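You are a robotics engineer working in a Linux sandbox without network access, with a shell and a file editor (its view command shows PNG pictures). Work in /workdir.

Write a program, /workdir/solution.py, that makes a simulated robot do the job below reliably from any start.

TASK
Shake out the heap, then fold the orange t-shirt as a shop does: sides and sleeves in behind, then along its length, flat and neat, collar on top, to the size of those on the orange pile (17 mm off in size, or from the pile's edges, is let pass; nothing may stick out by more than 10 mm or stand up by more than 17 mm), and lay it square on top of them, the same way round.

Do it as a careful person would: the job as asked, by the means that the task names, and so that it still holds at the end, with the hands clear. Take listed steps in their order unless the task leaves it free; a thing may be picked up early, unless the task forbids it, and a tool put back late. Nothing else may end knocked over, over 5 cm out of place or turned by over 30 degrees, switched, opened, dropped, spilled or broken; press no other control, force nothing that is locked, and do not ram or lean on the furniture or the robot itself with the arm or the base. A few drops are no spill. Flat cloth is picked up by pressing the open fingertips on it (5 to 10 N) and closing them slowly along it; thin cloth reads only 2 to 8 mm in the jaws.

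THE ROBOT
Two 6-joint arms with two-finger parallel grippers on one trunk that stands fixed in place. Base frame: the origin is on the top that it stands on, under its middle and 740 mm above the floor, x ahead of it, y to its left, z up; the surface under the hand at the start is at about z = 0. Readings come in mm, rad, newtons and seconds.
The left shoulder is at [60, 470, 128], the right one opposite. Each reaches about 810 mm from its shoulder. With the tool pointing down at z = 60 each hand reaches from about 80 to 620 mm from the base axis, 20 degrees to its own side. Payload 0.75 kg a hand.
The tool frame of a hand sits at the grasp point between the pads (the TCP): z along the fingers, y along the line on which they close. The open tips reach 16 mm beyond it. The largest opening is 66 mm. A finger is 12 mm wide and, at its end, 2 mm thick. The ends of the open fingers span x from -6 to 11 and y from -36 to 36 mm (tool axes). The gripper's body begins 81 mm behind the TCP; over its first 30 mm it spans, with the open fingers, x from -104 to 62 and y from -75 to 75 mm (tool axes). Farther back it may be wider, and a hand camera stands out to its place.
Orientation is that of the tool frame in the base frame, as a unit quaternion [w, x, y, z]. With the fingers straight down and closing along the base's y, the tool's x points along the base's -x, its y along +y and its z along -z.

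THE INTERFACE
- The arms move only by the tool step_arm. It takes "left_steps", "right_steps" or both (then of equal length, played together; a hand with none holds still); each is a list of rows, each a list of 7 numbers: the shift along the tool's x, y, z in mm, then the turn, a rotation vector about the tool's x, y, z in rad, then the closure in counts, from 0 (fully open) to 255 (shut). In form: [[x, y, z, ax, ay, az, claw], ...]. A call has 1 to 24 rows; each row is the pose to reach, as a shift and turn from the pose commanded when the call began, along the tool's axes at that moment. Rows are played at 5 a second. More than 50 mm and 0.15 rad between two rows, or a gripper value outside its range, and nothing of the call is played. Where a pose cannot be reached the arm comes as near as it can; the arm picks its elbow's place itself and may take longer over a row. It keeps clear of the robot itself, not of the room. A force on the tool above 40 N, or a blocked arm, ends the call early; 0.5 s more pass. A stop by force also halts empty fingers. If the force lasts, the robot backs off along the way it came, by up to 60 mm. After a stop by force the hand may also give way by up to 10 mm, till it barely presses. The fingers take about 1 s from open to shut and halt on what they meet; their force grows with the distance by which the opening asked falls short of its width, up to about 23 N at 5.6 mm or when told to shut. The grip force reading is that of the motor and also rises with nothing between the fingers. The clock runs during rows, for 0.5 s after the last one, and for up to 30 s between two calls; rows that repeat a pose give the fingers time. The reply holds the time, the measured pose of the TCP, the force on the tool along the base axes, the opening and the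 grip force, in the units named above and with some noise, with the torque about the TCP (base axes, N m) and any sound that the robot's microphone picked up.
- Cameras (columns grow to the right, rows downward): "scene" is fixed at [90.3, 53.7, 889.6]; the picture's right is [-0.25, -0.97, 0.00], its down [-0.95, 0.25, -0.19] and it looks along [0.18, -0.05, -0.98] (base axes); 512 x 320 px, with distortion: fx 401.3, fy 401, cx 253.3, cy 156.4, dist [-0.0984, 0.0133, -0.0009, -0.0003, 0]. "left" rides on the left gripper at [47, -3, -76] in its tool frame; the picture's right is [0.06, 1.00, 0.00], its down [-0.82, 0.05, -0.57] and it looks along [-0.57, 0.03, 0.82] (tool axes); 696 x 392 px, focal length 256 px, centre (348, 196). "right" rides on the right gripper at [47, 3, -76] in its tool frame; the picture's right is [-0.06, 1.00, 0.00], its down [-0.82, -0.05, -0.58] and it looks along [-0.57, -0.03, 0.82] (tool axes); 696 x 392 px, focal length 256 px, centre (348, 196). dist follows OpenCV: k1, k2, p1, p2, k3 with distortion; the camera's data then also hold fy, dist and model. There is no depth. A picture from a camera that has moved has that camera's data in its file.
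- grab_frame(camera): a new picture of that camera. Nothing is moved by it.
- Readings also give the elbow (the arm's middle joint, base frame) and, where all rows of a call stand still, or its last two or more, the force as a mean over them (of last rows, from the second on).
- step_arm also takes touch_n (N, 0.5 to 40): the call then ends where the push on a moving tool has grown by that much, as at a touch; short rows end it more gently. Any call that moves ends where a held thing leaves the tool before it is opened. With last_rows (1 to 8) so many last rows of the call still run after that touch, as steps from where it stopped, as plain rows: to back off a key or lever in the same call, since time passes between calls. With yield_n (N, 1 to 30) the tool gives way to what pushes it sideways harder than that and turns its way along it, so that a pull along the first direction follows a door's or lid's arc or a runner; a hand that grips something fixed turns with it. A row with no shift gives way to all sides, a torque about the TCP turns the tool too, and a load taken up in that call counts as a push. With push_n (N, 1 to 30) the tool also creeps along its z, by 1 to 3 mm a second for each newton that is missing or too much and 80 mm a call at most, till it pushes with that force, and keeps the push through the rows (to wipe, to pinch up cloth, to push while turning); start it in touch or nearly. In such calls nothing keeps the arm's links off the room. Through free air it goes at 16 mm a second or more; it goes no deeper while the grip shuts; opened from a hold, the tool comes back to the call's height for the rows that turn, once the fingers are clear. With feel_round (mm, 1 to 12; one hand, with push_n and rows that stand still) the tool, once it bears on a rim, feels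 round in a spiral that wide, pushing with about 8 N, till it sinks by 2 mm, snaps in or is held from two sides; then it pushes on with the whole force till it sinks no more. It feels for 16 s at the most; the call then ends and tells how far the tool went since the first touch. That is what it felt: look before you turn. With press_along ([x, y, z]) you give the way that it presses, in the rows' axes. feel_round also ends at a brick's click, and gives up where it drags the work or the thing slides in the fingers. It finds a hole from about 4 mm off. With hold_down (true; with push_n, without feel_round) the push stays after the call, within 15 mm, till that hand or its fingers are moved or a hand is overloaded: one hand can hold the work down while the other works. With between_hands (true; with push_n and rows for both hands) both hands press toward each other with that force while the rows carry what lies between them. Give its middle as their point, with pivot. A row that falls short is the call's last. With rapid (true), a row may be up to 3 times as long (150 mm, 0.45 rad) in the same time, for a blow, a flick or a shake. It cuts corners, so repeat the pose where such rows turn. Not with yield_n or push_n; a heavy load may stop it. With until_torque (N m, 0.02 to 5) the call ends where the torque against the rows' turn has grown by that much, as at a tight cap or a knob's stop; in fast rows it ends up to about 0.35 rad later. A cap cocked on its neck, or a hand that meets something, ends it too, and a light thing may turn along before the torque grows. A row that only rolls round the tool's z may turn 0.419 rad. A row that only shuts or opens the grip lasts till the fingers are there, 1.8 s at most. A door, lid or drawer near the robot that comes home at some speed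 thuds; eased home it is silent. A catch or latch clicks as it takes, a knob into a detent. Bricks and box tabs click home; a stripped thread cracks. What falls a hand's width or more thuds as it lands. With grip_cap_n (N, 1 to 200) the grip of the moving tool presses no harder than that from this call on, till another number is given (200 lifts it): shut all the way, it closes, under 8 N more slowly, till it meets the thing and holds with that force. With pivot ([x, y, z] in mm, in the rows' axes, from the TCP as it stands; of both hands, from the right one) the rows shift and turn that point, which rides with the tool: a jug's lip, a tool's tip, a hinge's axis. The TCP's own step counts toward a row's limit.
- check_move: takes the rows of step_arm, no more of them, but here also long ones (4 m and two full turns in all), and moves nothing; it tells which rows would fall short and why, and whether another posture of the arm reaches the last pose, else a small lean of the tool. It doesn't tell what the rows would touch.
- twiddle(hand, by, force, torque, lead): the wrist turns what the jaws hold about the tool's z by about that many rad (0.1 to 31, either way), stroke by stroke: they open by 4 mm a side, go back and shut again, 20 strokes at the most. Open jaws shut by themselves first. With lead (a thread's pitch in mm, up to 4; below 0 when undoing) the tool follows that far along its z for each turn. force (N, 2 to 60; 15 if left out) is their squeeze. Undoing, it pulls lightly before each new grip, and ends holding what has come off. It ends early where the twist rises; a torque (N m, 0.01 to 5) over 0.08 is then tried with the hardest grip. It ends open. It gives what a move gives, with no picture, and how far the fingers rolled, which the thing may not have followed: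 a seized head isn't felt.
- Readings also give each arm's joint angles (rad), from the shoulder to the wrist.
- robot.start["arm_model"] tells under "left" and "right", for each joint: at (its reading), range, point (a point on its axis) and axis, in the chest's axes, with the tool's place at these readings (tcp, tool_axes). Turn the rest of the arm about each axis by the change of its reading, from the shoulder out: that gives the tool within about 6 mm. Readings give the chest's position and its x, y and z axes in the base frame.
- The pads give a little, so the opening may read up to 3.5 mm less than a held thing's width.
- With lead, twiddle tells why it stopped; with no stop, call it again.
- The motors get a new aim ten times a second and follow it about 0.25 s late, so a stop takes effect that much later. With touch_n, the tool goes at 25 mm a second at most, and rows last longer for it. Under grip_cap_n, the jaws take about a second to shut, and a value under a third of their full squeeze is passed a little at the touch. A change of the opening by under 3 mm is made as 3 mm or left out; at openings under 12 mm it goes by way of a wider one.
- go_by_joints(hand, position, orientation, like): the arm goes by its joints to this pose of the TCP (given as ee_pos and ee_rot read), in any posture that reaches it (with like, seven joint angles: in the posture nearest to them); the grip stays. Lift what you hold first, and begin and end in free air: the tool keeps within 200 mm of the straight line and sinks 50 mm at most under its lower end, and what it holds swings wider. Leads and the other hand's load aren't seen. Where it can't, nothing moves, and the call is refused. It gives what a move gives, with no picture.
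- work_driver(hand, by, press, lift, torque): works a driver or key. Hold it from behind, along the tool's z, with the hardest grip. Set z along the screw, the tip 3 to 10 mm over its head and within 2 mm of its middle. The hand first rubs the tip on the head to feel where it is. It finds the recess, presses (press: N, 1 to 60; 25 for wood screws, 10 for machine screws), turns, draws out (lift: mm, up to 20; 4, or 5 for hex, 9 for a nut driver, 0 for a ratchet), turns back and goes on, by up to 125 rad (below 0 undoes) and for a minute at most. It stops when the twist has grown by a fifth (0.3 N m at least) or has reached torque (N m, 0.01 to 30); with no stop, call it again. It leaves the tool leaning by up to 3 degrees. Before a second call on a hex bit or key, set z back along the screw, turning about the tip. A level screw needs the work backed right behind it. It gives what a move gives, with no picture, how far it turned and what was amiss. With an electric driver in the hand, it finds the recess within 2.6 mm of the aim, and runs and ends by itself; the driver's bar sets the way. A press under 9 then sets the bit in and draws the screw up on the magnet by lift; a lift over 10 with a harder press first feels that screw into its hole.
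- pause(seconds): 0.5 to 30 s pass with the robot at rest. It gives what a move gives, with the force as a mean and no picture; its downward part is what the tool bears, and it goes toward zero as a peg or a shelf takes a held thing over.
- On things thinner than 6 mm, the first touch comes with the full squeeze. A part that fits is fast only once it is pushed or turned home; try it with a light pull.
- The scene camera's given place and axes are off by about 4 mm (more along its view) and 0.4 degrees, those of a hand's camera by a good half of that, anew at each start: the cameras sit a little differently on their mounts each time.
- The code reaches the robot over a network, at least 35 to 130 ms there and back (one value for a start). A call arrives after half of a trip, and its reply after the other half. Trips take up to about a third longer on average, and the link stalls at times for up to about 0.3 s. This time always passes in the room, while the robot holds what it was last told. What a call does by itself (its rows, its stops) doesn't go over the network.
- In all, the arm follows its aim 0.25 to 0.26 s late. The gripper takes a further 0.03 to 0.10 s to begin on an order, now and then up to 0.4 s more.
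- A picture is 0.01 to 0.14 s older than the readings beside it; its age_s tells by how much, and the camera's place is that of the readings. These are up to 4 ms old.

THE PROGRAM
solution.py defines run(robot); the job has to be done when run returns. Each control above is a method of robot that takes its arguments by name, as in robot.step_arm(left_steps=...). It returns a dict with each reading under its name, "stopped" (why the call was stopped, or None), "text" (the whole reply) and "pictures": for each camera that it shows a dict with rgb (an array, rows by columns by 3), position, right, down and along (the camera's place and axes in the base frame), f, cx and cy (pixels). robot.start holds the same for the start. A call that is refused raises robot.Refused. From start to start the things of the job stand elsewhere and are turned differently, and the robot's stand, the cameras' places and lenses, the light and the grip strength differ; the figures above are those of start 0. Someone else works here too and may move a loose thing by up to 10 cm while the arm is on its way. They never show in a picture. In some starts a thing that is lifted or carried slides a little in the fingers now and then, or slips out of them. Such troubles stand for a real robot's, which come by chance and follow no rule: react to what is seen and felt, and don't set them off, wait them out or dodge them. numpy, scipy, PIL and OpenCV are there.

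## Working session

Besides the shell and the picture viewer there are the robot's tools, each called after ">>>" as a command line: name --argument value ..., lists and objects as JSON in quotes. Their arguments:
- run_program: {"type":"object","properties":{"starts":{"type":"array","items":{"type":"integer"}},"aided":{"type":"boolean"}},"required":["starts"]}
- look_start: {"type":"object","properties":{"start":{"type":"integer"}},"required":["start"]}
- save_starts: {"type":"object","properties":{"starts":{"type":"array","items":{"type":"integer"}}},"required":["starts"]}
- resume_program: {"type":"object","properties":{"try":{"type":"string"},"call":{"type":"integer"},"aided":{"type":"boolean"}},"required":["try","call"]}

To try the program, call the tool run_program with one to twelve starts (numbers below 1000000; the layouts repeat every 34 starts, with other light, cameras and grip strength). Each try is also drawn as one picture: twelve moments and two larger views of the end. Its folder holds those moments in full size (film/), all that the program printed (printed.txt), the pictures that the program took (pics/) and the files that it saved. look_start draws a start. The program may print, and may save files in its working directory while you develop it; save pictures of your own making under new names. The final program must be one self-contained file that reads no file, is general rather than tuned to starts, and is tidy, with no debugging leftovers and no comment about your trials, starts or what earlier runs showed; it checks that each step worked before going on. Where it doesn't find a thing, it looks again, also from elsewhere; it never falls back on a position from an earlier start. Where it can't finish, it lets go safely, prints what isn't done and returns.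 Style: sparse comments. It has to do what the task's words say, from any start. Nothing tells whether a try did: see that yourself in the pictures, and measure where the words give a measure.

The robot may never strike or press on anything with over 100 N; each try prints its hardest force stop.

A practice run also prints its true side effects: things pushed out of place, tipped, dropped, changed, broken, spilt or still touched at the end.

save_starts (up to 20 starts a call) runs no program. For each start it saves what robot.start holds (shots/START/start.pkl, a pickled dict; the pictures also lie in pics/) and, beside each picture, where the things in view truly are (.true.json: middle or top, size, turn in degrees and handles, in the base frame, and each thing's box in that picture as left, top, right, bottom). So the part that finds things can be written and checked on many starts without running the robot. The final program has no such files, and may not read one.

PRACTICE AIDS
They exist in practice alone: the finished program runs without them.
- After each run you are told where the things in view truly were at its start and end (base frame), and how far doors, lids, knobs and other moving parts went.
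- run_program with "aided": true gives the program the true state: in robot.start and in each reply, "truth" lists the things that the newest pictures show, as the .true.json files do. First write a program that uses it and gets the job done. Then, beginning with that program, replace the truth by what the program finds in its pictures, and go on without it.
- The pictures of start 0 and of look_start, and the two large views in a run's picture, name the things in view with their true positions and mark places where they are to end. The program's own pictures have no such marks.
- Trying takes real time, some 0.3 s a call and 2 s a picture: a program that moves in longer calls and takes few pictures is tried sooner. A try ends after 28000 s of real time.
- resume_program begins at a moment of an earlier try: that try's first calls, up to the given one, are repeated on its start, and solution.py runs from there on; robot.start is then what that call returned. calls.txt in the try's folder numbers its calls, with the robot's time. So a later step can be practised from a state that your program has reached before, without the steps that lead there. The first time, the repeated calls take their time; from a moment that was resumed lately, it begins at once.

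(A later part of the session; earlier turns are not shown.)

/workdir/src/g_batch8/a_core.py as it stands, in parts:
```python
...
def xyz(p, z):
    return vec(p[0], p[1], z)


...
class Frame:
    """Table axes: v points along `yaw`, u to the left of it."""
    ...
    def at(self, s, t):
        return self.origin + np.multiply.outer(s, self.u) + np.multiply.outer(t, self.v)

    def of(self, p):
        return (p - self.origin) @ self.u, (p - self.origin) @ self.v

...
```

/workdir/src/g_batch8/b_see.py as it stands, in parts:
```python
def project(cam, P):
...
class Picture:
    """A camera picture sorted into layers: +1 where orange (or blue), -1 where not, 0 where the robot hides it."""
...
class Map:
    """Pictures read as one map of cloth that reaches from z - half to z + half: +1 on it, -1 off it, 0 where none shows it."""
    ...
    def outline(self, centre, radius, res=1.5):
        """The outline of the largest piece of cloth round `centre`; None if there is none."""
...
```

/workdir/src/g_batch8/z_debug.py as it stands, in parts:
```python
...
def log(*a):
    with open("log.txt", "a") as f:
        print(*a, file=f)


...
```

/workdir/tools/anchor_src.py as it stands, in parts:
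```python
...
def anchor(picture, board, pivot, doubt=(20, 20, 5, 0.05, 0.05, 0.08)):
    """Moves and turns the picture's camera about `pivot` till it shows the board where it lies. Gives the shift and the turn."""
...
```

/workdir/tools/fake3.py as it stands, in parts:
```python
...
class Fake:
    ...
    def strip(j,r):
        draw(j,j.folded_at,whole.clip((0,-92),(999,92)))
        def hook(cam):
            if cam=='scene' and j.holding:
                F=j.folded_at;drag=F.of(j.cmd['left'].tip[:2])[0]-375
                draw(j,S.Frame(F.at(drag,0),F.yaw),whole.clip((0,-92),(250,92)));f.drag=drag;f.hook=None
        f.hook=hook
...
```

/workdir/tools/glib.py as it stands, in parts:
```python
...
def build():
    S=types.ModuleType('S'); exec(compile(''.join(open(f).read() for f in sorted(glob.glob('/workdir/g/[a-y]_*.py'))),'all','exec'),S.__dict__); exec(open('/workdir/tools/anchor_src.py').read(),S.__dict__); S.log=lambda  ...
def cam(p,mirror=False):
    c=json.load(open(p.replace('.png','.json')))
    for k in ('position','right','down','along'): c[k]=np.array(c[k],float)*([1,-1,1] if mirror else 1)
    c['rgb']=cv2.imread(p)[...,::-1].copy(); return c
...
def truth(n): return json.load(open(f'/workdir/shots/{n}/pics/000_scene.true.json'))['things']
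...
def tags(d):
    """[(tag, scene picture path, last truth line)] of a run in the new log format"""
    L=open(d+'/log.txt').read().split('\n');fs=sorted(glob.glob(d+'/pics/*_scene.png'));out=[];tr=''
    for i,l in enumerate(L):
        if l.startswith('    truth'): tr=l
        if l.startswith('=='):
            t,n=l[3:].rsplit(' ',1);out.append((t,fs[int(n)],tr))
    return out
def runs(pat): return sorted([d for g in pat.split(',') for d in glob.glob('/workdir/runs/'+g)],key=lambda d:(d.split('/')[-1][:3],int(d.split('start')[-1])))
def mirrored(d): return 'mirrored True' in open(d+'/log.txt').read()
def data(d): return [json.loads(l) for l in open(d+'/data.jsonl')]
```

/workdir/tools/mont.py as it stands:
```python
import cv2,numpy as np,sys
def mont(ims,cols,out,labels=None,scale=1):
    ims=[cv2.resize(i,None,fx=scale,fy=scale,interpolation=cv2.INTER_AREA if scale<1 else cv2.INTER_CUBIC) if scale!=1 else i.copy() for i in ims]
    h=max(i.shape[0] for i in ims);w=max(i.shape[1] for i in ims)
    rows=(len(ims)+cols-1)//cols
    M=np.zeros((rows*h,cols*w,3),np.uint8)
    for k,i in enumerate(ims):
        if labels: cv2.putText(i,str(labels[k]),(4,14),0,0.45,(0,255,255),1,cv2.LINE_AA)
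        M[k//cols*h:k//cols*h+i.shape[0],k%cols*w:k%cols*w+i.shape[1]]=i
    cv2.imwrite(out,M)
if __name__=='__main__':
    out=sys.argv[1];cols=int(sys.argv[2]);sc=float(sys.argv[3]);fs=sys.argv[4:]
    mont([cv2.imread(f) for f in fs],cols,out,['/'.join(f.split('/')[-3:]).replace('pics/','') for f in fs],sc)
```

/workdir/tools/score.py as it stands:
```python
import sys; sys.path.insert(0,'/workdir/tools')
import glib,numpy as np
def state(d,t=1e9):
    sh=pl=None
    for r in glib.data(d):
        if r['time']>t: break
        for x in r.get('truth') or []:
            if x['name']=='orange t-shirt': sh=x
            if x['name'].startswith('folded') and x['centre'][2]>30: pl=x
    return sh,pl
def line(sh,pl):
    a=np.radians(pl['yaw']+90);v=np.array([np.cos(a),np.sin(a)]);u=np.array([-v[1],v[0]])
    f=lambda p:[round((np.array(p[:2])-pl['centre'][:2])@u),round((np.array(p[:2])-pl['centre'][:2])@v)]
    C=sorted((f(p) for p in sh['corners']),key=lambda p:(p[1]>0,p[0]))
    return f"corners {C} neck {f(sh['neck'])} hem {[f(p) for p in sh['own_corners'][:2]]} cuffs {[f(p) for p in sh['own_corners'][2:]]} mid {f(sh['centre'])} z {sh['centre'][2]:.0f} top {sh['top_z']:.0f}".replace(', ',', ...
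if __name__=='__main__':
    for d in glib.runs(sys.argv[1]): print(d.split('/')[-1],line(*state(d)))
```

```bash
cd /workdir; cat > tools/fin.py <<'E'
import sys; sys.path.insert(0,'/workdir/tools')
import glib,numpy as np,glob,cv2,json
from mont import mont
S=glib.build();np.set_printoptions(suppress=True,precision=0)
def things(d,n):
    A=[t for r in glib.data(d) for t in (r.get('truth') or [])]
    if A: return A
    for k in glib.SHOTS:
        if k%34==n%34: A+=glib.truth(k)
    for e in glob.glob('/workdir/runs/0[123]*_start*'):
        if int(e.split('start')[-1])%34==n%34 and not any(t['name']=='shirt board' for t in A):
            try: A+=[t for r in glib.data(e)[:30] for t in (r.get('truth') or [])]
            except Exception: pass
    return A
ims=[];lab=[]
for d in glib.runs(sys.argv[1]):
    T=glib.tags(d);m=glib.mirrored(d);f=np.array([1,-1 if m else 1]);n=int(d.split('start')[-1])
    if not any(x[0]=='laid' for x in T): continue
    A=things(d,n)
    def fr(t):
        a=np.radians(t['yaw']+90);return S.Frame(np.array(t['centre'][:2])*f,a*f[1])
    B=fr([t for t in A if t['name']=='shirt board'][-1]);tops=[t for t in A if t['name'].startswith('folded') and t['centre'][2]>30];top=fr(tops[-1])
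    p=sorted(glob.glob(d+'/pics/*_'+('right' if m else 'left')+'.png'))[-1]
    P=S.Picture(glib.cam(p,m));x=S.anchor(P,B,S.xyz(B.origin,0))
    r=165;res=0.75;k=np.arange(r,-r,-res);Tt,Sx=np.meshgrid(k,k,indexing='ij');Q=top.at(Sx,Tt)
    uv=S.project(P.cam,np.concatenate([Q,np.full(Q.shape[:-1]+(1,),64.)],-1)).astype(np.float32)
    im=cv2.remap(P.cam['rgb'][...,::-1].copy(),uv,None,cv2.INTER_CUBIC)
    px=lambda s,t:(int((r-s)/res),int((r-t)/res))
    for e,col in ((0,(0,255,0)),(10,(0,0,255))): cv2.rectangle(im,px(94.5+e,114.5+e),px(-94.5-e,-114.5-e),col,1)
    sh=[t for t in A if t['name']=='orange t-shirt']
    if sh and glib.data(d)[-1].get('truth') is not None:
        for c in sh[-1]['corners']: cv2.circle(im,px(*top.of(np.array(c[:2])*f)),3,(255,0,0),-1)
        cv2.circle(im,px(*top.of(np.array(sh[-1]['neck'][:2])*f)),3,(255,255,0),-1)
    o=S.Map([P],64).outline(top.origin,300);s,t=top.of(o)
    print(n,'over l,r,collar,fold',np.array([s.max()-94.5,-s.min()-94.5,t.max()-114.5,-t.min()-114.5]),getattr(P,'miss',None),[l.strip() for l in open(d+'/log.txt') if l.startswith('over')],'pile turned',round(tops[-1]['yaw']-tops[0]['yaw'],1))
    ims.append(im);lab.append(str(n)+('m' if m else ''))
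mont(ims,4,'/workdir/view/a.png',lab)
E
python3 tools/fin.py '031_*'; python3 tools/score.py '031_*'
```

```text
578 over l,r,collar,fold [ 3. -1. -4. -6.] (389, array([0., 1.])) ['over [ 5. -6. -6. -6.]'] pile turned -1.0
579 over l,r,collar,fold [  2.  10.  17. -10.] (405, array([0., 1.])) ['over [ 2. 15. 12. -4.]'] pile turned -2.0
581 over l,r,collar,fold [ 2. 22.  3. -9.] (382, array([0., 1.])) ['over [ 6.  6. 23. -8.]'] pile turned 0.0
583 over l,r,collar,fold [13.  5.  2. -7.] (424, array([0., 1.])) ['over [12. -3.  9. -1.]'] pile turned -7.0
586 over l,r,collar,fold [-11.  30.   9.  -9.] (363, array([0., 1.])) ['over [-10.   4.  26.  -7.]'] pile turned 1.0
588 over l,r,collar,fold [ 8. 13. 12. -8.] (290, array([0., 1.])) ['over [15. 13. 10. -7.]'] pile turned -1.0
590 over l,r,collar,fold [  3.  -1.   6. -12.] (536, array([0., 1.])) ['over [-1. -6. -2.  2.]'] pile turned -5.0
595 over l,r,collar,fold [ 9. 10. -6. -9.] (410, array([0., 1.])) ['over [13. -0. 13. -8.]'] pile turned 0.0
597 over l,r,collar,fold [-1. 14.  9. -9.] (306, array([0., 1.])) ['over [ 5.  8. 11. -6.]'] pile turned -3.0
599 over l,r,collar,fold [ 10.   7.  33. -12.] (427, array([0., 1.])) ['over [ 4. 27. 16. -5.]'] pile turned -2.0
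602 over l,r,collar,fold [23.  7. 31. -8.] (338, array([0., 1.])) ['over [35. 22. -4.  7.]'] pile turned -5.0
609 over l,r,collar,fold [10. 31. 11.  4.] (270, array([0., 1.])) ['over [11.  9. 26.  4.]'] pile turned 0.0
031_start578 corners [[-95,-91],[86,-104],[-102,89],[94,88]] neck [-8,102] hem [[15,87],[-59,86]] cuffs [[18,6],[-52,9]] mid [-7,-6] z 61 top 86
031_start579 corners [[-97,-97],[83,-96],[-100,122],[74,136]] neck [12,67] hem [[20,130],[-54,121]] cuffs [[37,17],[-34,-29]] mid [-7,-6] z 61 top 85
031_start581 corners [[-79,-95],[113,-86],[-98,98],[99,116]] neck [0,94] hem [[67,120],[-48,97]] cuffs [[50,-2],[-27,0]] mid [11,-4] z 60 top 84
031_start583 corners [[-99,-63],[78,-109],[-92,117],[97,102]] neck [28,84] hem [[54,100],[-50,114]] cuffs [[48,31],[-16,-29]] mid [4,-5] z 62 top 91
031_start586 corners [[-78,-84],[109,-89],[-78,106],[125,105]] neck [37,114] hem [[74,96],[-16,83]] cuffs [[1,21],[12,50]] mid [20,8] z 62 top 84
031_start588 corners [[-78,-98],[91,-82],[-100,93],[85,120]] neck [-7,119] hem [[23,107],[-49,84]] cuffs [[21,40],[-51,35]] mid [1,8] z 61 top 86
031_start590 corners [[-95,-68],[62,-101],[-76,122],[91,102]] neck [35,106] hem [[38,103],[-38,114]] cuffs [[60,13],[-22,-2]] mid [9,4] z 64 top 93
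031_start595 corners [[-76,-101],[104,-95],[-107,75],[105,100]] neck [12,103] hem [[52,102],[-62,79]] cuffs [[14,6],[-37,11]] mid [5,-5] z 61 top 86
031_start597 corners [[-85,-85],[99,-84],[-96,113],[89,131]] neck [-2,98] hem [[29,125],[-46,111]] cuffs [[21,14],[-32,32]] mid [4,8] z 60 top 84
031_start599 corners [[-80,-62],[102,-37],[-103,117],[78,137]] neck [7,136] hem [[13,139],[-65,121]] cuffs [[51,72],[-5,2]] mid [5,39] z 61 top 87
031_start602 corners [[-88,-71],[93,-42],[-103,125],[81,157]] neck [-47,124] hem [[21,146],[-70,135]] cuffs [[31,46],[-65,37]] mid [-11,34] z 59 top 85
031_start609 corners [[-83,-116],[117,-81],[-90,85],[101,114]] neck [7,120] hem [[40,95],[-102,55]] cuffs [[-39,-8],[-12,12]] mid [9,-3] z 60 top 86
```

View /workdir/view/a.png

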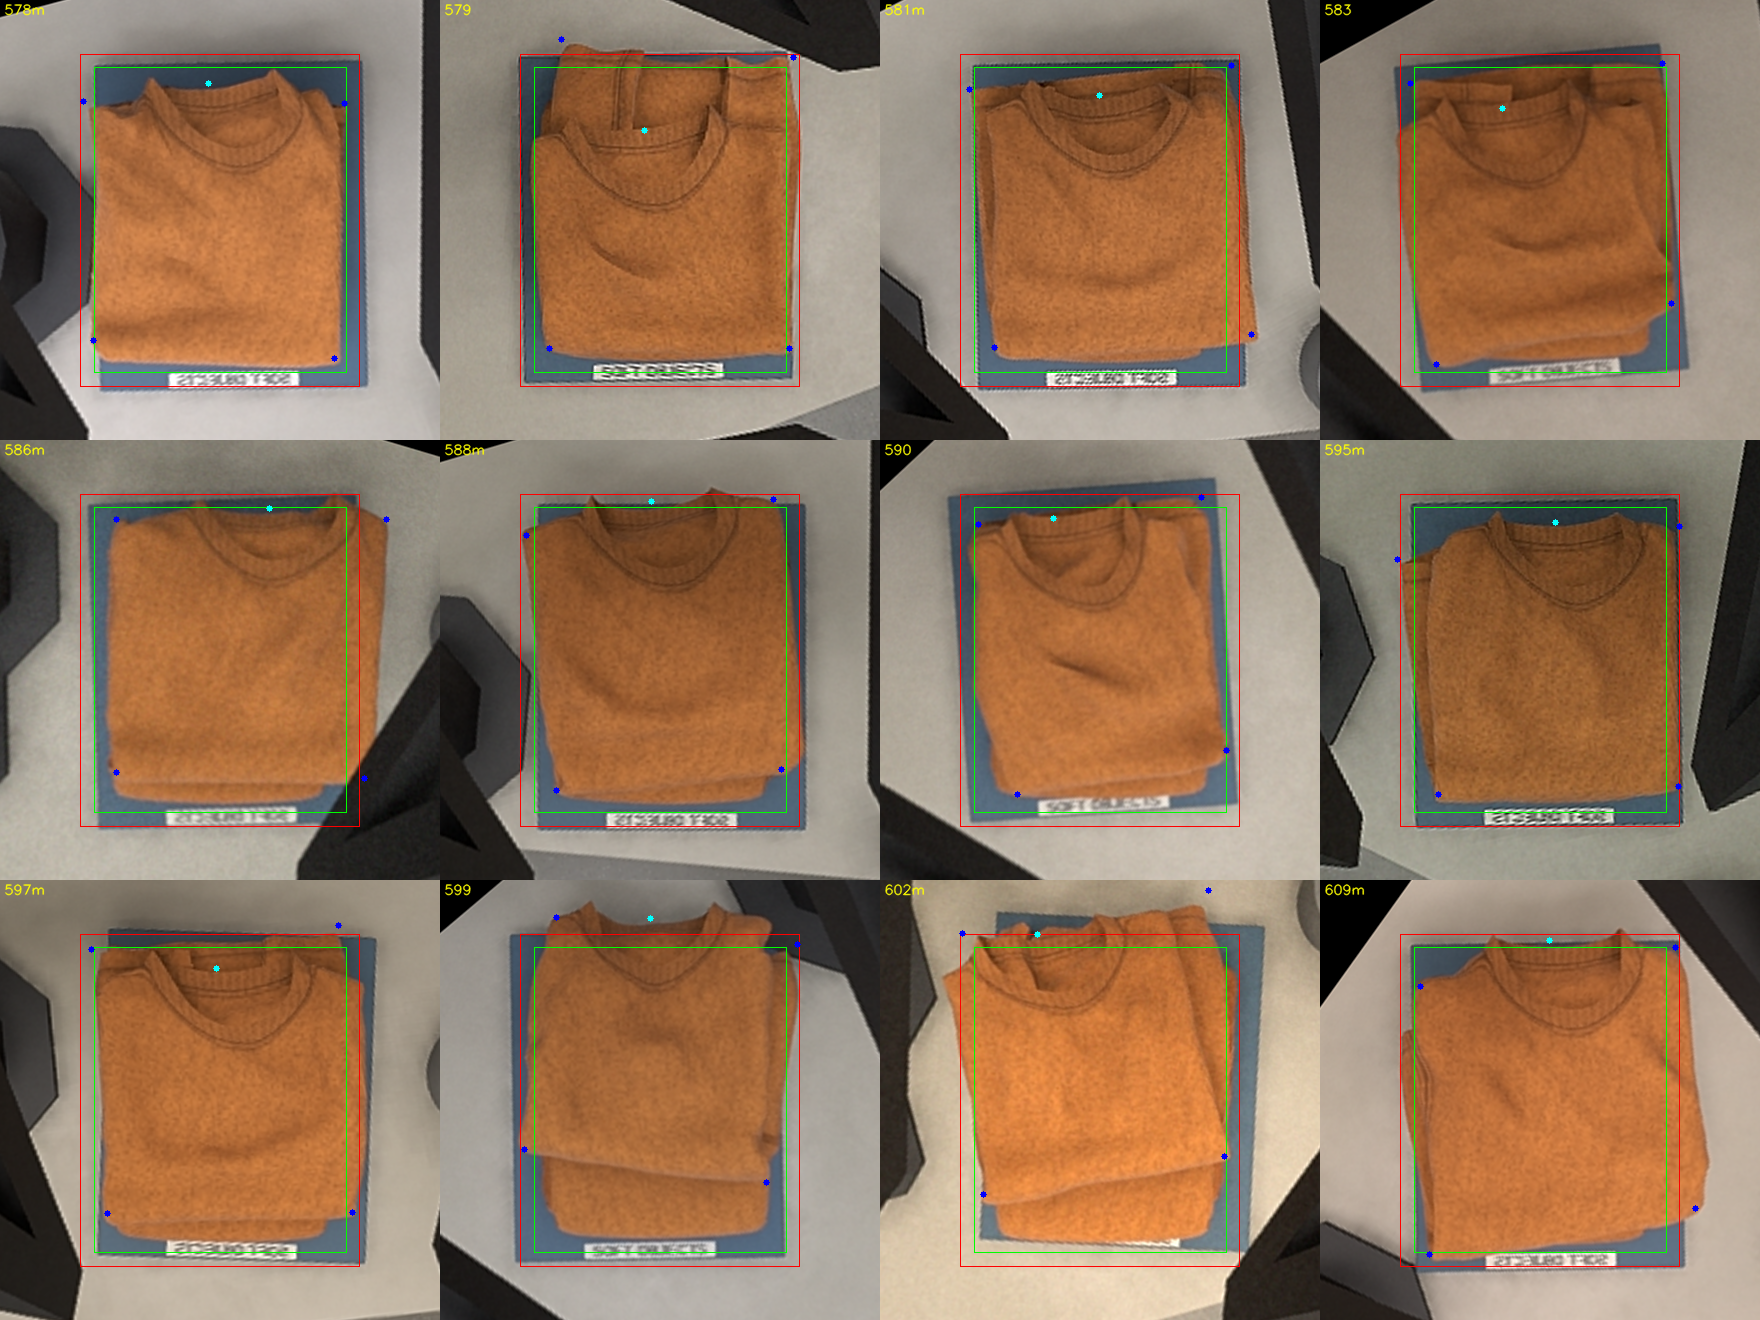

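```bash
cd /workdir; cat tools/towlog.py; python3 tools/towlog.py '031_start599,031_start602,029_start568,029_start564,031_start578,031_start586' | cut -c1-260; grep -h "last stop" runs/031_*/log.txt runs/029_*/log.txt
```

```text
import sys,re; sys.path.insert(0,'/workdir/tools')
import numpy as np,glib
from third import states,shirt,S
from scipy.spatial.transform import Rotation as Ro
for d in glib.runs(sys.argv[1]):
    L,D,T=states(d);m=np.array([1,-1,1]) if glib.mirrored(d) else np.ones(3);n=int(d.split('start')[-1])
    def pile(r):
        t=[x for x in r.get('truth') or [] if x['name']=='folded orange t-shirt' and x['centre'][2]>30]
        if t: return S.Frame((np.array(t[0]['centre'])*m)[:2],(np.radians(t[0]['yaw_deg'] if 'yaw_deg' in t[0] else t[0]['yaw'])+np.pi/2)*m[1])
    if 'stack' not in T: continue
    k0=T['stack'][-1];P=next((pile(r) for r in D[k0::-1] if pile(r)),None)
    if P is None: print(n,'no pile');continue
    nm={'left':'right','right':'left'} if m[1]<0 else {'left':'left','right':'right'}
    name={k:t for t,ks in T.items() for k in ks};print(n)
    f=lambda Q:str([[int(round(v)) for v in P.of(np.array(q)[:2])] for q in Q]).replace(' ','')
    for k in range(k0+4,min(len(D),T.get('laid',[999])[-1]+1)):
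        r=D[k];s=shirt(r,m);p=pile(r)
        tip=[(np.array(r[nm[h]+'_ee_pos'])+16*Ro.from_quat(np.roll(r[nm[h]+'_ee_rot'],-1)).as_matrix()[:,2])*m for h in ('left','right')]
        cmd=[np.array(r['cmd'][h][0]) for h in ('left','right')]
        C=sorted(s['corners'],key=lambda q:P.of(q)[1]) if s else []
        print('  ',name.get(k,'').ljust(7),'tips',f(tip),'z',[int(q[2]) for q in tip],'cz',[int(q[2]) for q in cmd],'op',[r[nm[h]+'_opening'] for h in('left','right')],
          *(('C',f(sorted(C[:2],key=lambda q:P.of(q)[0])+sorted(C[2:],key=lambda q:P.of(q)[0])),'N',f([s['neck']]),'H',f(s['hem']),s['top']) if s else ()),*(('P',f([p.origin]),round(np.degrees(S.wrap(p.yaw-P.yaw)))) if p else ()))
564
           tips [[174,227],[161,73]] z [19, 11] cz [25, 25] op [1.8, 7.6] C [[142,66],[332,41],[172,221],[364,188]] N [[349,119]] H [[315,105],[330,168]] 46.0 P [[0,0]] 0
           tips [[-7,246],[46,94]] z [134, 107] cz [130, 130] op [1.4, 6.8] C [[26,83],[177,121],[-4,263],[140,276]] N [[161,204]] H [[113,182],[90,245]] 145.0 P [[0,0]] 0
   towing  tips [[-48,187],[57,58]] z [132, 99] cz [130, 130] op [1.4, 6.8] C [[50,42],[178,135],[-55,207],[88,270]] N [[137,208]] H [[89,177],[40,228]] 141.0 P [[0,0]] 0
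   towing  tips [[-77,37],[72,-14]] z [134, 121] cz [130, 130] op [1.4, 6.5] C [[-93,79],[72,-32],[0,187],[145,129]] N [[93,147]] H [[59,128],[-10,137]] 144.0 P [[0,0]] 0
           tips [[-55,-74],[97,-78]] z [89, 80] cz [84, 80] op [1.4, 6.5] C [[-57,-71],[108,-92],[-31,121],[133,104]] N [[86,109]] H [[59,78],[-16,88]] 100.0 P [[0,0]] 0
           tips [[-55,-80],[97,-79]] z [87, 81] cz [82, 81] op [1.4, 6.5] C [[-56,-77],[108,-94],[-33,118],[132,102]] N [[85,110]] H [[58,75],[-17,83]] 97.0 P [[0,0]] 0
           tips [[-55,-83],[96,-80]] z [86, 80] cz [81, 80] op [1.4, 6.5] C [[-56,-80],[107,-94],[-34,116],[132,102]] N [[85,109]] H [[57,74],[-18,81]] 96.0 P [[0,0]] 0
   landed  tips [[-52,-92],[98,-96]] z [69, 68] cz [63, 69] op [1.4, 6.5] C [[-53,-90],[109,-110],[-32,107],[138,94]] N [[88,103]] H [[60,63],[-17,73]] 85.0 P [[0,0]] 0
           tips [[-51,-93],[127,-95]] z [68, 58] cz [63, 90] op [1.4, 35.6] C [[-53,-90],[109,-113],[-31,107],[141,94]] N [[88,103]] H [[61,63],[-17,73]] 85.0 P [[0,0]] 0
           tips [[-51,-93],[172,-68]] z [69, 154] cz [63, 180] op [1.4, 35.6] C [[-52,-91],[109,-113],[-31,107],[141,94]] N [[88,103]] H [[61,63],[-17,73]] 85.0 P [[0,0]] 0
           tips [[-47,-120],[173,-68]] z [78, 153] cz [75, 180] op [35.6, 35.6] C [[-56,-94],[109,-113],[-31,107],[141,94]] N [[88,103]] H [[61,63],[-17,73]] 85.0 P [[0,0]] 0
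           tips [[-48,-125],[173,-68]] z [151, 153] cz [165, 180] op [35.6, 35.6] C [[-56,-94],[109,-113],[-31,107],[141,94]] N [[88,102]] H [[61,63],[-17,73]] 85.0 P [[0,0]] 0
   laid    tips [[-231,44],[842,79]] z [249, 231] cz [250, 250] op [65.9, 65.9] C [[-56,-94],[109,-113],[-31,107],[141,94]] N [[88,102]] H [[61,63],[-17,73]] 85.0 P [[0,0]] 0
568
           tips [[-32,319],[-109,192]] z [56, 104] cz [50, 104] op [66.0, 65.5] C [[-273,323],[-115,178],[-205,435],[-12,329]] N [[-227,390]] H [[-230,306],[-168,396]] 50.0 P [[0,0]] 0
           tips [[-33,319],[-110,192]] z [130, 170] cz [140, 194] op [66.0, 65.5] C [[-273,323],[-115,178],[-205,435],[-12,329]] N [[-227,390]] H [[-230,306],[-168,396]] 50.0 P [[0,0]] 0
   heap    tips [[396,288],[-610,615]] z [248, 239] cz [250, 250] op [66.0, 65.5] C [[-273,323],[-115,178],[-205,435],[-12,329]] N [[-227,390]] H [[-230,306],[-168,396]] 50.0
578
   towed   tips [[-191,169],[-218,25]] z [17, 16] cz [35, 35] op [6.9, 7.1] C [[-395,41],[-211,15],[-350,218],[-187,188]] N [[-365,144]] H [[-373,113],[-355,183]] 46.0 P [[0,0]] 0
   towed   tips [[-145,204],[-144,56]] z [90, 99] cz [101, 102] op [6.9, 6.7] C [[-281,30],[-128,54],[-280,211],[-145,224]] N [[-284,133]] H [[-277,105],[-276,175]] 115.0 P [[0,0]] 0
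           tips [[97,32],[-36,-18]] z [91, 64] cz [94, 86] op [6.9, 6.7] C [[-49,-32],[113,32],[-95,132],[77,177]] N [[0,159]] H [[-21,143],[50,159]] 112.0 P [[0,0]] 0
   towing  tips [[94,21],[-44,-21]] z [92, 64] cz [94, 86] op [6.9, 6.7] C [[-57,-34],[110,20],[-91,135],[83,170]] N [[5,156]] H [[-16,141],[54,151]] 111.0 P [[0,0]] 0
   towing  tips [[70,-21],[-73,-30]] z [82, 75] cz [83, 103] op [6.9, 6.2] C [[-89,-41],[86,-37],[-84,137],[95,130]] N [[15,144]] H [[-13,132],[60,126]] 99.0 P [[0,-1]] 1
   towing  tips [[74,-35],[-71,-52]] z [74, 77] cz [79, 105] op [6.9, 6.2] C [[-87,-64],[90,-49],[-92,122],[91,119]] N [[7,134]] H [[-17,121],[57,118]] 93.0 P [[0,-1]] 1
   towed   tips [[76,-69],[-67,-87]] z [75, 76] cz [79, 103] op [6.9, 6.2] C [[-84,-99],[94,-84],[-92,88],[104,86]] N [[11,101]] H [[-14,86],[61,84]] 96.0 P [[0,-1]] 1
   landed  tips [[78,-66],[-67,-87]] z [68, 72] cz [72, 96] op [6.9, 6.2] C [[-84,-98],[96,-82],[-92,88],[104,85]] N [[11,101]] H [[-14,86],[61,84]] 89.0 P [[0,-1]] 1
           tips [[78,-67],[-93,-90]] z [68, 84] cz [72, 110] op [6.9, 36.3] C [[-89,-101],[96,-82],[-92,88],[104,86]] N [[10,101]] H [[-14,86],[61,84]] 90.0 P [[0,-1]] 1
           tips [[78,-67],[-94,-89]] z [68, 167] cz [72, 200] op [6.9, 36.3] C [[-89,-101],[95,-82],[-92,88],[104,86]] N [[10,101]] H [[-14,86],[61,84]] 90.0 P [[0,-1]] 1
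           tips [[77,-94],[-93,-90]] z [78, 170] cz [84, 200] op [35.9, 36.3] C [[-87,-103],[94,-94],[-92,88],[104,86]] N [[10,101]] H [[-14,86],[61,84]] 86.0 P [[0,-1]] 1
           tips [[72,-101],[-93,-89]] z [163, 170] cz [174, 200] op [35.9, 36.3] C [[-87,-103],[93,-93],[-92,88],[104,86]] N [[10,101]] H [[-14,86],[61,84]] 86.0 P [[0,-1]] 1
           tips [[232,219],[-787,154]] z [240, 233] cz [246, 247] op [66.0, 65.8] C [[-87,-103],[93,-93],[-92,88],[104,86]] N [[10,101]] H [[-14,86],[61,84]] 86.0 P [[0,-1]] 1
   laid    tips [[258,221],[-806,130]] z [243, 234] cz [250, 250] op [66.0, 65.8] C [[-87,-103],[93,-93],[-92,88],[104,86]] N [[10,101]] H [[-14,86],[61,84]] 86.0 P [[0,-1]] 1
586
   towed   tips [[-166,281],[-214,141]] z [27, 28] cz [45, 45] op [8.3, 8.1] C [[-377,164],[-189,111],[-312,333],[-156,299]] N [[-353,240]] H [[-347,215],[-302,268]] 57.0 P [[0,0]] 0
   towed   tips [[-117,274],[-165,132]] z [92, 100] cz [102, 101] op [8.3, 8.1] C [[-288,109],[-141,103],[-245,298],[-106,292]] N [[-274,198]] H [[-260,179],[-220,236]] 124.0 P [[0,0]] 0
   towing  tips [[72,18],[-94,13]] z [89, 71] cz [94, 84] op [7.6, 8.1] C [[-97,-16],[97,31],[-133,156],[69,182]] N [[-43,165]] H [[-62,160],[13,150]] 116.0 P [[0,0]] -1
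   towing  tips [[63,-13],[-105,-2]] z [80, 73] cz [85, 94] op [7.6, 7.8] C [[-109,-30],[88,0],[-130,143],[72,161]] N [[-39,151]] H [[-60,146],[14,134]] 108.0 P [[0,-2]] -1
   towing  tips [[62,-37],[-106,-20]] z [77, 76] cz [83, 99] op [7.6, 7.8] C [[-110,-48],[86,-24],[-127,129],[78,140]] N [[-36,137]] H [[-71,125],[17,118]] 106.0 P [[0,-2]] -1
   towed   tips [[64,-72],[-103,-50]] z [73, 95] cz [80, 97] op [7.6, 7.6] C [[-107,-77],[87,-58],[-128,100],[76,105]] N [[-39,112]] H [[-76,95],[15,82]] 114.0 P [[0,-2]] -1
   landed  tips [[64,-73],[-102,-52]] z [70, 71] cz [76, 71] op [7.6, 7.6] C [[-106,-78],[87,-60],[-127,102],[76,104]] N [[-39,111]] H [[-76,94],[15,81]] 100.0 P [[0,-2]] -1
           tips [[64,-74],[-132,-52]] z [70, 81] cz [76, 81] op [7.6, 35.9] C [[-107,-92],[87,-60],[-127,101],[77,104]] N [[-38,111]] H [[-76,93],[15,81]] 100.0 P [[0,-2]] -1
           tips [[64,-74],[-133,-52]] z [70, 143] cz [76, 171] op [7.6, 35.9] C [[-107,-92],[87,-60],[-127,101],[77,104]] N [[-38,111]] H [[-76,93],[15,81]] 100.0 P [[0,-2]] -1
           tips [[64,-100],[-133,-52]] z [78, 146] cz [87, 171] op [35.9, 35.9] C [[-107,-93],[79,-85],[-127,101],[76,105]] N [[-39,111]] H [[-76,93],[15,81]] 84.0 P [[0,-2]] -1
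           tips [[66,-104],[-133,-52]] z [160, 146] cz [177, 171] op [35.9, 35.9] C [[-107,-93],[79,-85],[-127,101],[76,105]] N [[-39,111]] H [[-76,93],[15,81]] 84.0 P [[0,-2]] -1
           tips [[274,323],[-734,343]] z [239, 242] cz [246, 246] op [66.0, 66.0] C [[-107,-93],[79,-85],[-127,101],[76,105]] N [[-39,111]] H [[-76,93],[15,81]] 84.0
   laid    tips [[305,319],[-759,323]] z [242, 246] cz [250, 250] op [66.0, 66.0] C [[-107,-93],[79,-85],[-127,101],[76,105]] N [[-39,111]] H [[-76,93],[15,81]] 84.0
599
           tips [[241,268],[300,135]] z [36, 10] cz [33, 25] op [55.9, 7.6] C [[280,114],[472,174],[228,264],[412,339]] N [[436,232]] H [[445,222],[424,292]] 45.0 P [[0,0]] 0
           tips [[247,268],[300,134]] z [4, 12] cz [-4, 25] op [0.0, 7.2] C [[279,113],[472,174],[231,257],[412,339]] N [[436,232]] H [[445,222],[424,292]] 46.0 P [[0,0]] 0
           tips [[239,267],[300,134]] z [10, 12] cz [25, 25] op [0.0, 7.2] C [[279,113],[472,174],[230,265],[412,339]] N [[436,232]] H [[445,222],[424,292]] 46.0 P [[0,0]] 0
           tips [[240,267],[300,134]] z [23, 12] cz [24, 25] op [64.2, 7.2] C [[279,113],[472,174],[227,262],[412,339]] N [[436,232]] H [[445,222],[424,292]] 47.0 P [[0,0]] 0
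           tips [[249,270],[300,134]] z [4, 13] cz [-4, 25] op [1.9, 7.2] C [[279,112],[472,182],[236,255],[399,345]] N [[432,236]] H [[442,227],[416,297]] 48.0 P [[0,0]] 0
           tips [[244,269],[300,133]] z [15, 13] cz [25, 25] op [1.9, 7.2] C [[279,112],[470,187],[229,259],[392,348]] N [[429,240]] H [[438,231],[411,301]] 48.0 P [[0,0]] 0
   towed   tips [[242,270],[299,135]] z [27, 17] cz [35, 35] op [1.9, 7.2] C [[278,114],[469,192],[227,258],[386,350]] N [[426,244]] H [[436,234],[407,303]] 52.0 P [[0,0]] 0
   towed   tips [[51,236],[126,108]] z [95, 88] cz [91, 101] op [1.9, 7.2] C [[107,87],[255,179],[48,228],[148,320]] N [[205,221]] H [[215,217],[175,277]] 126.0 P [[0,0]] 0
   towing  tips [[-38,106],[114,63]] z [82, 84] cz [80, 97] op [1.9, 6.8] C [[-37,83],[123,37],[-23,232],[156,207]] N [[91,203]] H [[101,207],[27,221]] 113.0 P [[0,0]] 0
   towing  tips [[-37,70],[117,57]] z [83, 88] cz [79, 93] op [1.9, 6.8] C [[-36,49],[130,35],[-50,203],[132,211]] N [[69,195]] H [[79,201],[2,200]] 116.0 P [[0,0]] 0
   towing  tips [[-42,55],[112,36]] z [74, 85] cz [74, 82] op [1.9, 6.8] C [[-41,35],[125,18],[-46,192],[136,192]] N [[73,182]] H [[83,187],[4,188]] 111.0 P [[0,-1]] 0
   towed   tips [[-45,28],[108,12]] z [75, 69] cz [74, 72] op [1.9, 6.8] C [[-43,8],[122,-5],[-54,160],[125,178]] N [[69,165]] H [[74,169],[-3,158]] 103.0 P [[0,-1]] 0
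   landed  tips [[-43,23],[108,11]] z [73, 69] cz [68, 72] op [1.9, 6.8] C [[-42,3],[122,-5],[-55,158],[124,178]] N [[67,164]] H [[73,168],[-6,155]] 101.0 P [[-1,-1]] 0
           tips [[-43,23],[135,15]] z [72, 53] cz [68, 87] op [1.9, 35.7] C [[-38,6],[135,-16],[-55,158],[122,179]] N [[70,166]] H [[74,170],[-6,155]] 101.0 P [[-1,-1]] 0
           tips [[-43,23],[181,48]] z [72, 151] cz [68, 177] op [1.9, 35.7] C [[-39,6],[135,-16],[-55,158],[122,179]] N [[70,166]] H [[74,170],[-6,155]] 101.0 P [[-1,-1]] 0
           tips [[-92,-38],[182,50]] z [75, 149] cz [75, 177] op [1.9, 35.7] C [[-85,-55],[98,-38],[-108,111],[71,136]] N [[0,133]] H [[5,135],[-71,116]] 100.0 P [[-4,-4]] -2
   alone   tips [[-91,-41],[182,50]] z [73, 149] cz [68, 177] op [1.9, 35.7] C [[-85,-59],[98,-38],[-112,108],[69,136]] N [[-1,133]] H [[3,135],[-74,116]] 98.0 P [[-4,-4]] -2
           tips [[-92,-70],[182,50]] z [79, 150] cz [78, 177] op [36.1, 35.7] C [[-82,-68],[99,-37],[-111,109],[69,136]] N [[-1,133]] H [[3,135],[-74,115]] 87.0 P [[-4,-4]] -2
           tips [[-92,-73],[181,50]] z [161, 150] cz [168, 177] op [36.1, 35.7] C [[-82,-68],[99,-37],[-111,109],[69,136]] N [[-1,133]] H [[3,135],[-74,115]] 87.0 P [[-4,-4]] -2
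           tips [[-149,-49],[845,286]] z [239, 234] cz [245, 246] op [66.1, 66.1] C [[-82,-68],[99,-37],[-111,109],[69,136]] N [[-1,133]] H [[3,135],[-74,115]] 87.0 P [[-4,-4]] -2
   laid    tips [[-152,-47],[850,317]] z [243, 240] cz [250, 250] op [66.1, 66.1] C [[-82,-68],[99,-37],[-111,109],[69,136]] N [[-1,133]] H [[3,135],[-74,115]] 87.0 P [[-4,-4]] -2
602
           tips [[-158,394],[-212,267]] z [120, 129] cz [118, 118] op [55.4, 55.6] C [[-389,307],[-197,245],[-319,495],[-139,420]] N [[-305,396]] H [[-369,365],[-330,453]] 53.0 P [[0,0]] 0
           tips [[-160,395],[-211,266]] z [37, 43] cz [32, 32] op [55.4, 55.6] C [[-389,307],[-196,245],[-319,495],[-139,420]] N [[-305,396]] H [[-369,365],[-330,453]] 53.0 P [[0,0]] 0
           tips [[-160,401],[-206,268]] z [12, 12] cz [3, 3] op [7.7, 8.1] C [[-385,306],[-191,253],[-312,493],[-145,417]] N [[-330,415]] H [[-365,363],[-323,452]] 38.0 P [[0,0]] 0
           tips [[-156,396],[-214,270]] z [13, 15] cz [25, 25] op [7.5, 7.2] C [[-387,312],[-198,254],[-308,496],[-142,413]] N [[-324,422]] H [[-365,370],[-320,456]] 39.0 P [[0,0]] 0
   towed   tips [[-157,396],[-216,272]] z [20, 24] cz [35, 35] op [7.2, 6.8] C [[-388,312],[-200,256],[-308,496],[-143,414]] N [[-325,422]] H [[-365,370],[-320,456]] 43.0 P [[0,0]] 0
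           tips [[46,206],[-101,207]] z [67, 50] cz [72, 68] op [6.8, 7.2] C [[-118,190],[62,198],[-122,378],[77,369]] N [[1,358]] H [[-61,376],[34,366]] 94.0 P [[0,0]] 0
   towed   tips [[45,156],[-101,156]] z [95, 84] cz [98, 94] op [6.8, 7.0] C [[-118,139],[61,148],[-126,312],[74,301]] N [[-3,289]] H [[-63,308],[30,297]] 122.0 P [[0,0]] 0
   towing  tips [[43,107],[-102,105]] z [89, 95] cz [87, 94] op [6.8, 6.8] C [[-107,82],[58,98],[-139,258],[59,254]] N [[-16,239]] H [[-77,255],[16,248]] 116.0 P [[0,0]] 0
   towing  tips [[48,73],[-99,77]] z [80, 78] cz [78, 80] op [6.8, 6.9] C [[-103,55],[63,64],[-132,238],[70,233]] N [[-6,220]] H [[-69,237],[27,228]] 107.0 P [[-1,-2]] 0
   towing  tips [[51,50],[-97,49]] z [76, 78] cz [76, 79] op [6.8, 6.9] C [[-100,27],[65,40],[-138,208],[64,211]] N [[-7,191]] H [[-75,210],[22,206]] 102.0 P [[1,-8]] 1
   towed   tips [[50,23],[-93,28]] z [74, 68] cz [75, 76] op [6.8, 6.9] C [[-96,7],[64,14],[-127,196],[75,187]] N [[6,162]] H [[-63,193],[30,187]] 100.0 P [[0,-9]] 1
   landed  tips [[49,22],[-93,27]] z [71, 68] cz [70, 77] op [6.8, 6.9] C [[-101,12],[64,12],[-127,195],[76,187]] N [[7,161]] H [[-63,193],[31,187]] 98.0 P [[0,-9]] 1
           tips [[49,22],[-132,20]] z [71, 80] cz [70, 87] op [6.8, 36.1] C [[-119,1],[64,12],[-127,195],[76,186]] N [[7,160]] H [[-63,192],[31,186]] 98.0 P [[0,-9]] 1
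           tips [[49,22],[-130,18]] z [71, 161] cz [70, 177] op [6.8, 36.1] C [[-119,1],[64,12],[-127,195],[76,186]] N [[8,159]] H [[-63,192],[32,185]] 97.0 P [[0,-9]] 1
           tips [[76,-52],[-130,18]] z [75, 163] cz [77, 177] op [6.8, 36.1] C [[-95,-47],[90,-64],[-73,150],[110,109]] N [[54,111]] H [[-13,137],[78,122]] 101.0 P [[1,-12]] 3
   alone   tips [[75,-55],[-129,18]] z [72, 164] cz [70, 177] op [6.8, 36.1] C [[-95,-49],[90,-67],[-71,149],[110,108]] N [[55,110]] H [[-12,135],[80,120]] 97.0 P [[1,-12]] 3
           tips [[77,-81],[-129,18]] z [79, 164] cz [81, 177] op [35.8, 36.1] C [[-94,-49],[85,-89],[-71,149],[111,107]] N [[55,110]] H [[-12,135],[79,120]] 85.0 P [[1,-12]] 3
           tips [[77,-84],[-129,18]] z [162, 164] cz [171, 177] op [35.8, 36.1] C [[-94,-49],[85,-88],[-71,149],[111,107]] N [[55,110]] H [[-12,135],[79,120]] 85.0 P [[1,-12]] 3
           tips [[326,316],[-557,646]] z [240, 239] cz [242, 242] op [65.7, 65.8] C [[-94,-49],[85,-88],[-71,149],[111,107]] N [[55,110]] H [[-12,135],[79,120]] 85.0
   laid    tips [[391,290],[-619,621]] z [248, 248] cz [250, 250] op [65.7, 65.8] C [[-94,-49],[85,-88],[-71,149],[111,107]] N [[55,110]] H [[-12,135],[79,120]] 85.0
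last stop 0.0 0.66
last stop 0.0 0.66
last stop 0.0 0.66
last stop 0.0 0.66
last stop 0.0 0.66
last stop 0.0 0.66
last stop 0.0 0.66
last stop 0.0 0.66
last stop 0.0 0.66
last stop 80.0 0.66
last stop 80.0 0.33
last stop 0.0 0.66
last stop 0.0 0.66
last stop 0.0 0.66
last stop 0.0 0.66
last stop 0.0 0.66
last stop 0.0 0.66
last stop 0.0 0.66
last stop 0.0 0.66
last stop 0.0 0.66
last stop 0.0 0.66
last stop 0.0 0.66
last stop 0.0 0.66
last stop 90.0 0.66
```

```bash
cd /workdir; cat tools/steer_t.py; python3 tools/steer_t.py '031_*' '[(0,(6,24))]' | cut -c1-260
```

```text
import sys,re; sys.path.insert(0,'/workdir/tools')
import numpy as np,glib
from third import states,shirt,S
nums=lambda l:[float(x) for x in re.findall(r'-?\d+\.?\d*',l)]
class Ov:
    def __init__(s,picture,bare,surface,G,z,k,lv): s.p,s.surface,s.G,s.z,s.k,s.lv=(picture,bare),surface,G,z,k,lv
    def at(s,P):
        base=s.surface(P);h=base+s.k*(s.z-8-base).clip(0)*np.interp(s.G.of(P)[0],(20,70,130),(1,0.45,0))
        levels=[[p.at(P,h+z) for p in s.p] for z in s.lv]
        return np.minimum(*(np.where(b>-0.6,np.minimum(n,0),n) for n,b in levels))
res={}
for d in glib.runs(sys.argv[1]):
    L,D,T=states(d);mi=glib.mirrored(d);m=np.array([1,-1,1]) if mi else np.ones(3);n=int(d.split('start')[-1])
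    if 'towing' not in T: continue
    def pile(r):
        t=[x for x in r.get('truth') or [] if x['name']=='folded orange t-shirt' and x['centre'][2]>30]
        if t: return S.Frame((np.array(t[0]['centre'])*m)[:2],(np.radians(t[0]['yaw'])+np.pi/2)*m[1])
    k0=T['stack'][-1];P=next((pile(r) for r in D[k0::-1] if pile(r)),None)
    i0=[i for i,l in enumerate(L) if l.startswith('== stack')][-1];a=nums(L[i0+1]);length=a[0];F=S.Frame(a[4:6],a[6])
    l=[l for l in L if l.startswith(('pile now','pile hand'))][-1];a=nums(l);a=a[:3] if 'now' in l else a[3:6];E=S.Frame(a[:2],a[2])
    room=S.Room();room.pile=E;home=S.Frame(E.at(0,5-length/2),E.yaw-np.pi/2);TH=S.Frame(P.at(0,1-length/2),P.yaw-np.pi/2)
    tg=glib.tags(d);bare=S.Picture(glib.cam([p for t,p,_ in tg if t=='stack'][-1],mi));view=S.Map([bare],12,6,E);F0=F
    s0=shirt(D[k0],m)
    def lat(s,H):
        C=sorted(s['corners'],key=lambda q:H.of(q)[0]);return np.array([np.mean([H.of(q)[1] for q in C[:2]]),np.mean([H.of(q[:2])[1] for q in (*s['hem'],s['neck'],s['neck'])]),np.mean([H.of(q[:2])[0] for q in (*s['hem'],s['neck'],s['neck'])])])
    l0=lat(s0,F);out=f'{n} {"A" if mi else "B"} pile err {np.round(TH.of(home.origin))} {np.degrees(home.yaw-TH.yaw+np.pi)%360-180:.1f}'
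    st=[nums(l) for l in L[i0:] if l.startswith('steer')];pics=[p for t,p,_ in tg if t=='towing']
    for j in (1,2):
        G=home.moved(*st[j][:2]);s=shirt(D[T['towing'][j]],m);tr=lat(s,TH.moved(*st[j][:2]))-l0;pic=S.Picture(glib.cam(pics[j],mi));out+=f'\n     true {np.round(tr)}'
        for key in eval(sys.argv[2]):
            f=S.follow(view,Ov(pic,bare,room.surface,G,81,*key),F,G,40,length+30,(10,9,25))
            e=np.array([G.of(f.origin)[1],G.of(f.at(200,0))[1],G.of(f.origin)[0]])-tr;out+=f' | {np.round(e)}';res.setdefault((key,mi),[]).append(e)
    print(out)
for k,v in res.items(): print(k,np.round(np.mean(v,0),1),np.round(np.std(v,0),1))
578 A pile err [2. 9.] 0.4
     true [ 1.  0. 17.] | [  4.  -3. -13.]
     true [-2.  6. 24.] | [  7.  -4. -14.]
579 B pile err [ 1. -5.] -0.1
     true [ 5. -7.  4.] | [ -8. -10. -11.]
     true [ 6.  4. 14.] | [ -9. -12. -11.]
581 A pile err [1. 6.] -0.2
     true [ 2. 12. 13.] | [ -5.  -2. -16.]
     true [ 7. 13. 18.] | [ -7.  -2. -16.]
583 B pile err [-5. -1.] -0.2
     true [ -5. -21.  23.] | [  2.  15. -19.]
     true [ -3. -28.  26.] | [  2.  17. -18.]
586 A pile err [-7.  5.] 0.2
     true [10. 26. 10.] | [-11. -11. -16.]
     true [11. 27. 19.] | [-11. -15. -12.]
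588 A pile err [-2.  6.] 0.1
     true [-6. 12. -4.] | [ 4. -6. -5.]
     true [-0. -2. 11.] | [  1.  -4. -11.]
590 B pile err [-0. -7.] 0.1
     true [ 1. -0. 15.] | [-6.  3. -9.]
     true [ -1. -13.  12.] | [ -2.   5. -13.]
595 A pile err [-5.  3.] 0.1
     true [ 9. 22.  5.] | [-12.  -6.  -3.]
     true [ 9. 16. 13.] | [-6. -9. -6.]
597 A pile err [9. 6.] -0.1
     true [-3.  6. 11.] | [  4.   0. -14.]
     true [-4. 11. 18.] | [  4.  -3. -17.]
599 B pile err [ 6. -3.] -0.3
     true [ 6.  2. -9.] | [-10.  -3.   2.]
     true [11. -2.  3.] | [-13.  -4.   1.]
602 A pile err [-2. 10.] 0.4
     true [ 5.  3. 22.] | [ -0.  -4. -22.]
     true [ 2.  7. 20.] | [ -1.  -3. -21.]
609 A pile err [-4. -3.] 0.3
     true [-4. 14. -5.] | [4. 3. 6.]
     true [-2.  2.  0.] | [6. 1. 6.]
((0, (6, 24)), True) [ -1.2  -4.2 -11. ] [6.4 4.2 8.1]
((0, (6, 24)), False) [ -5.4   1.3 -10. ] [5.2 9.9 7.2]
```

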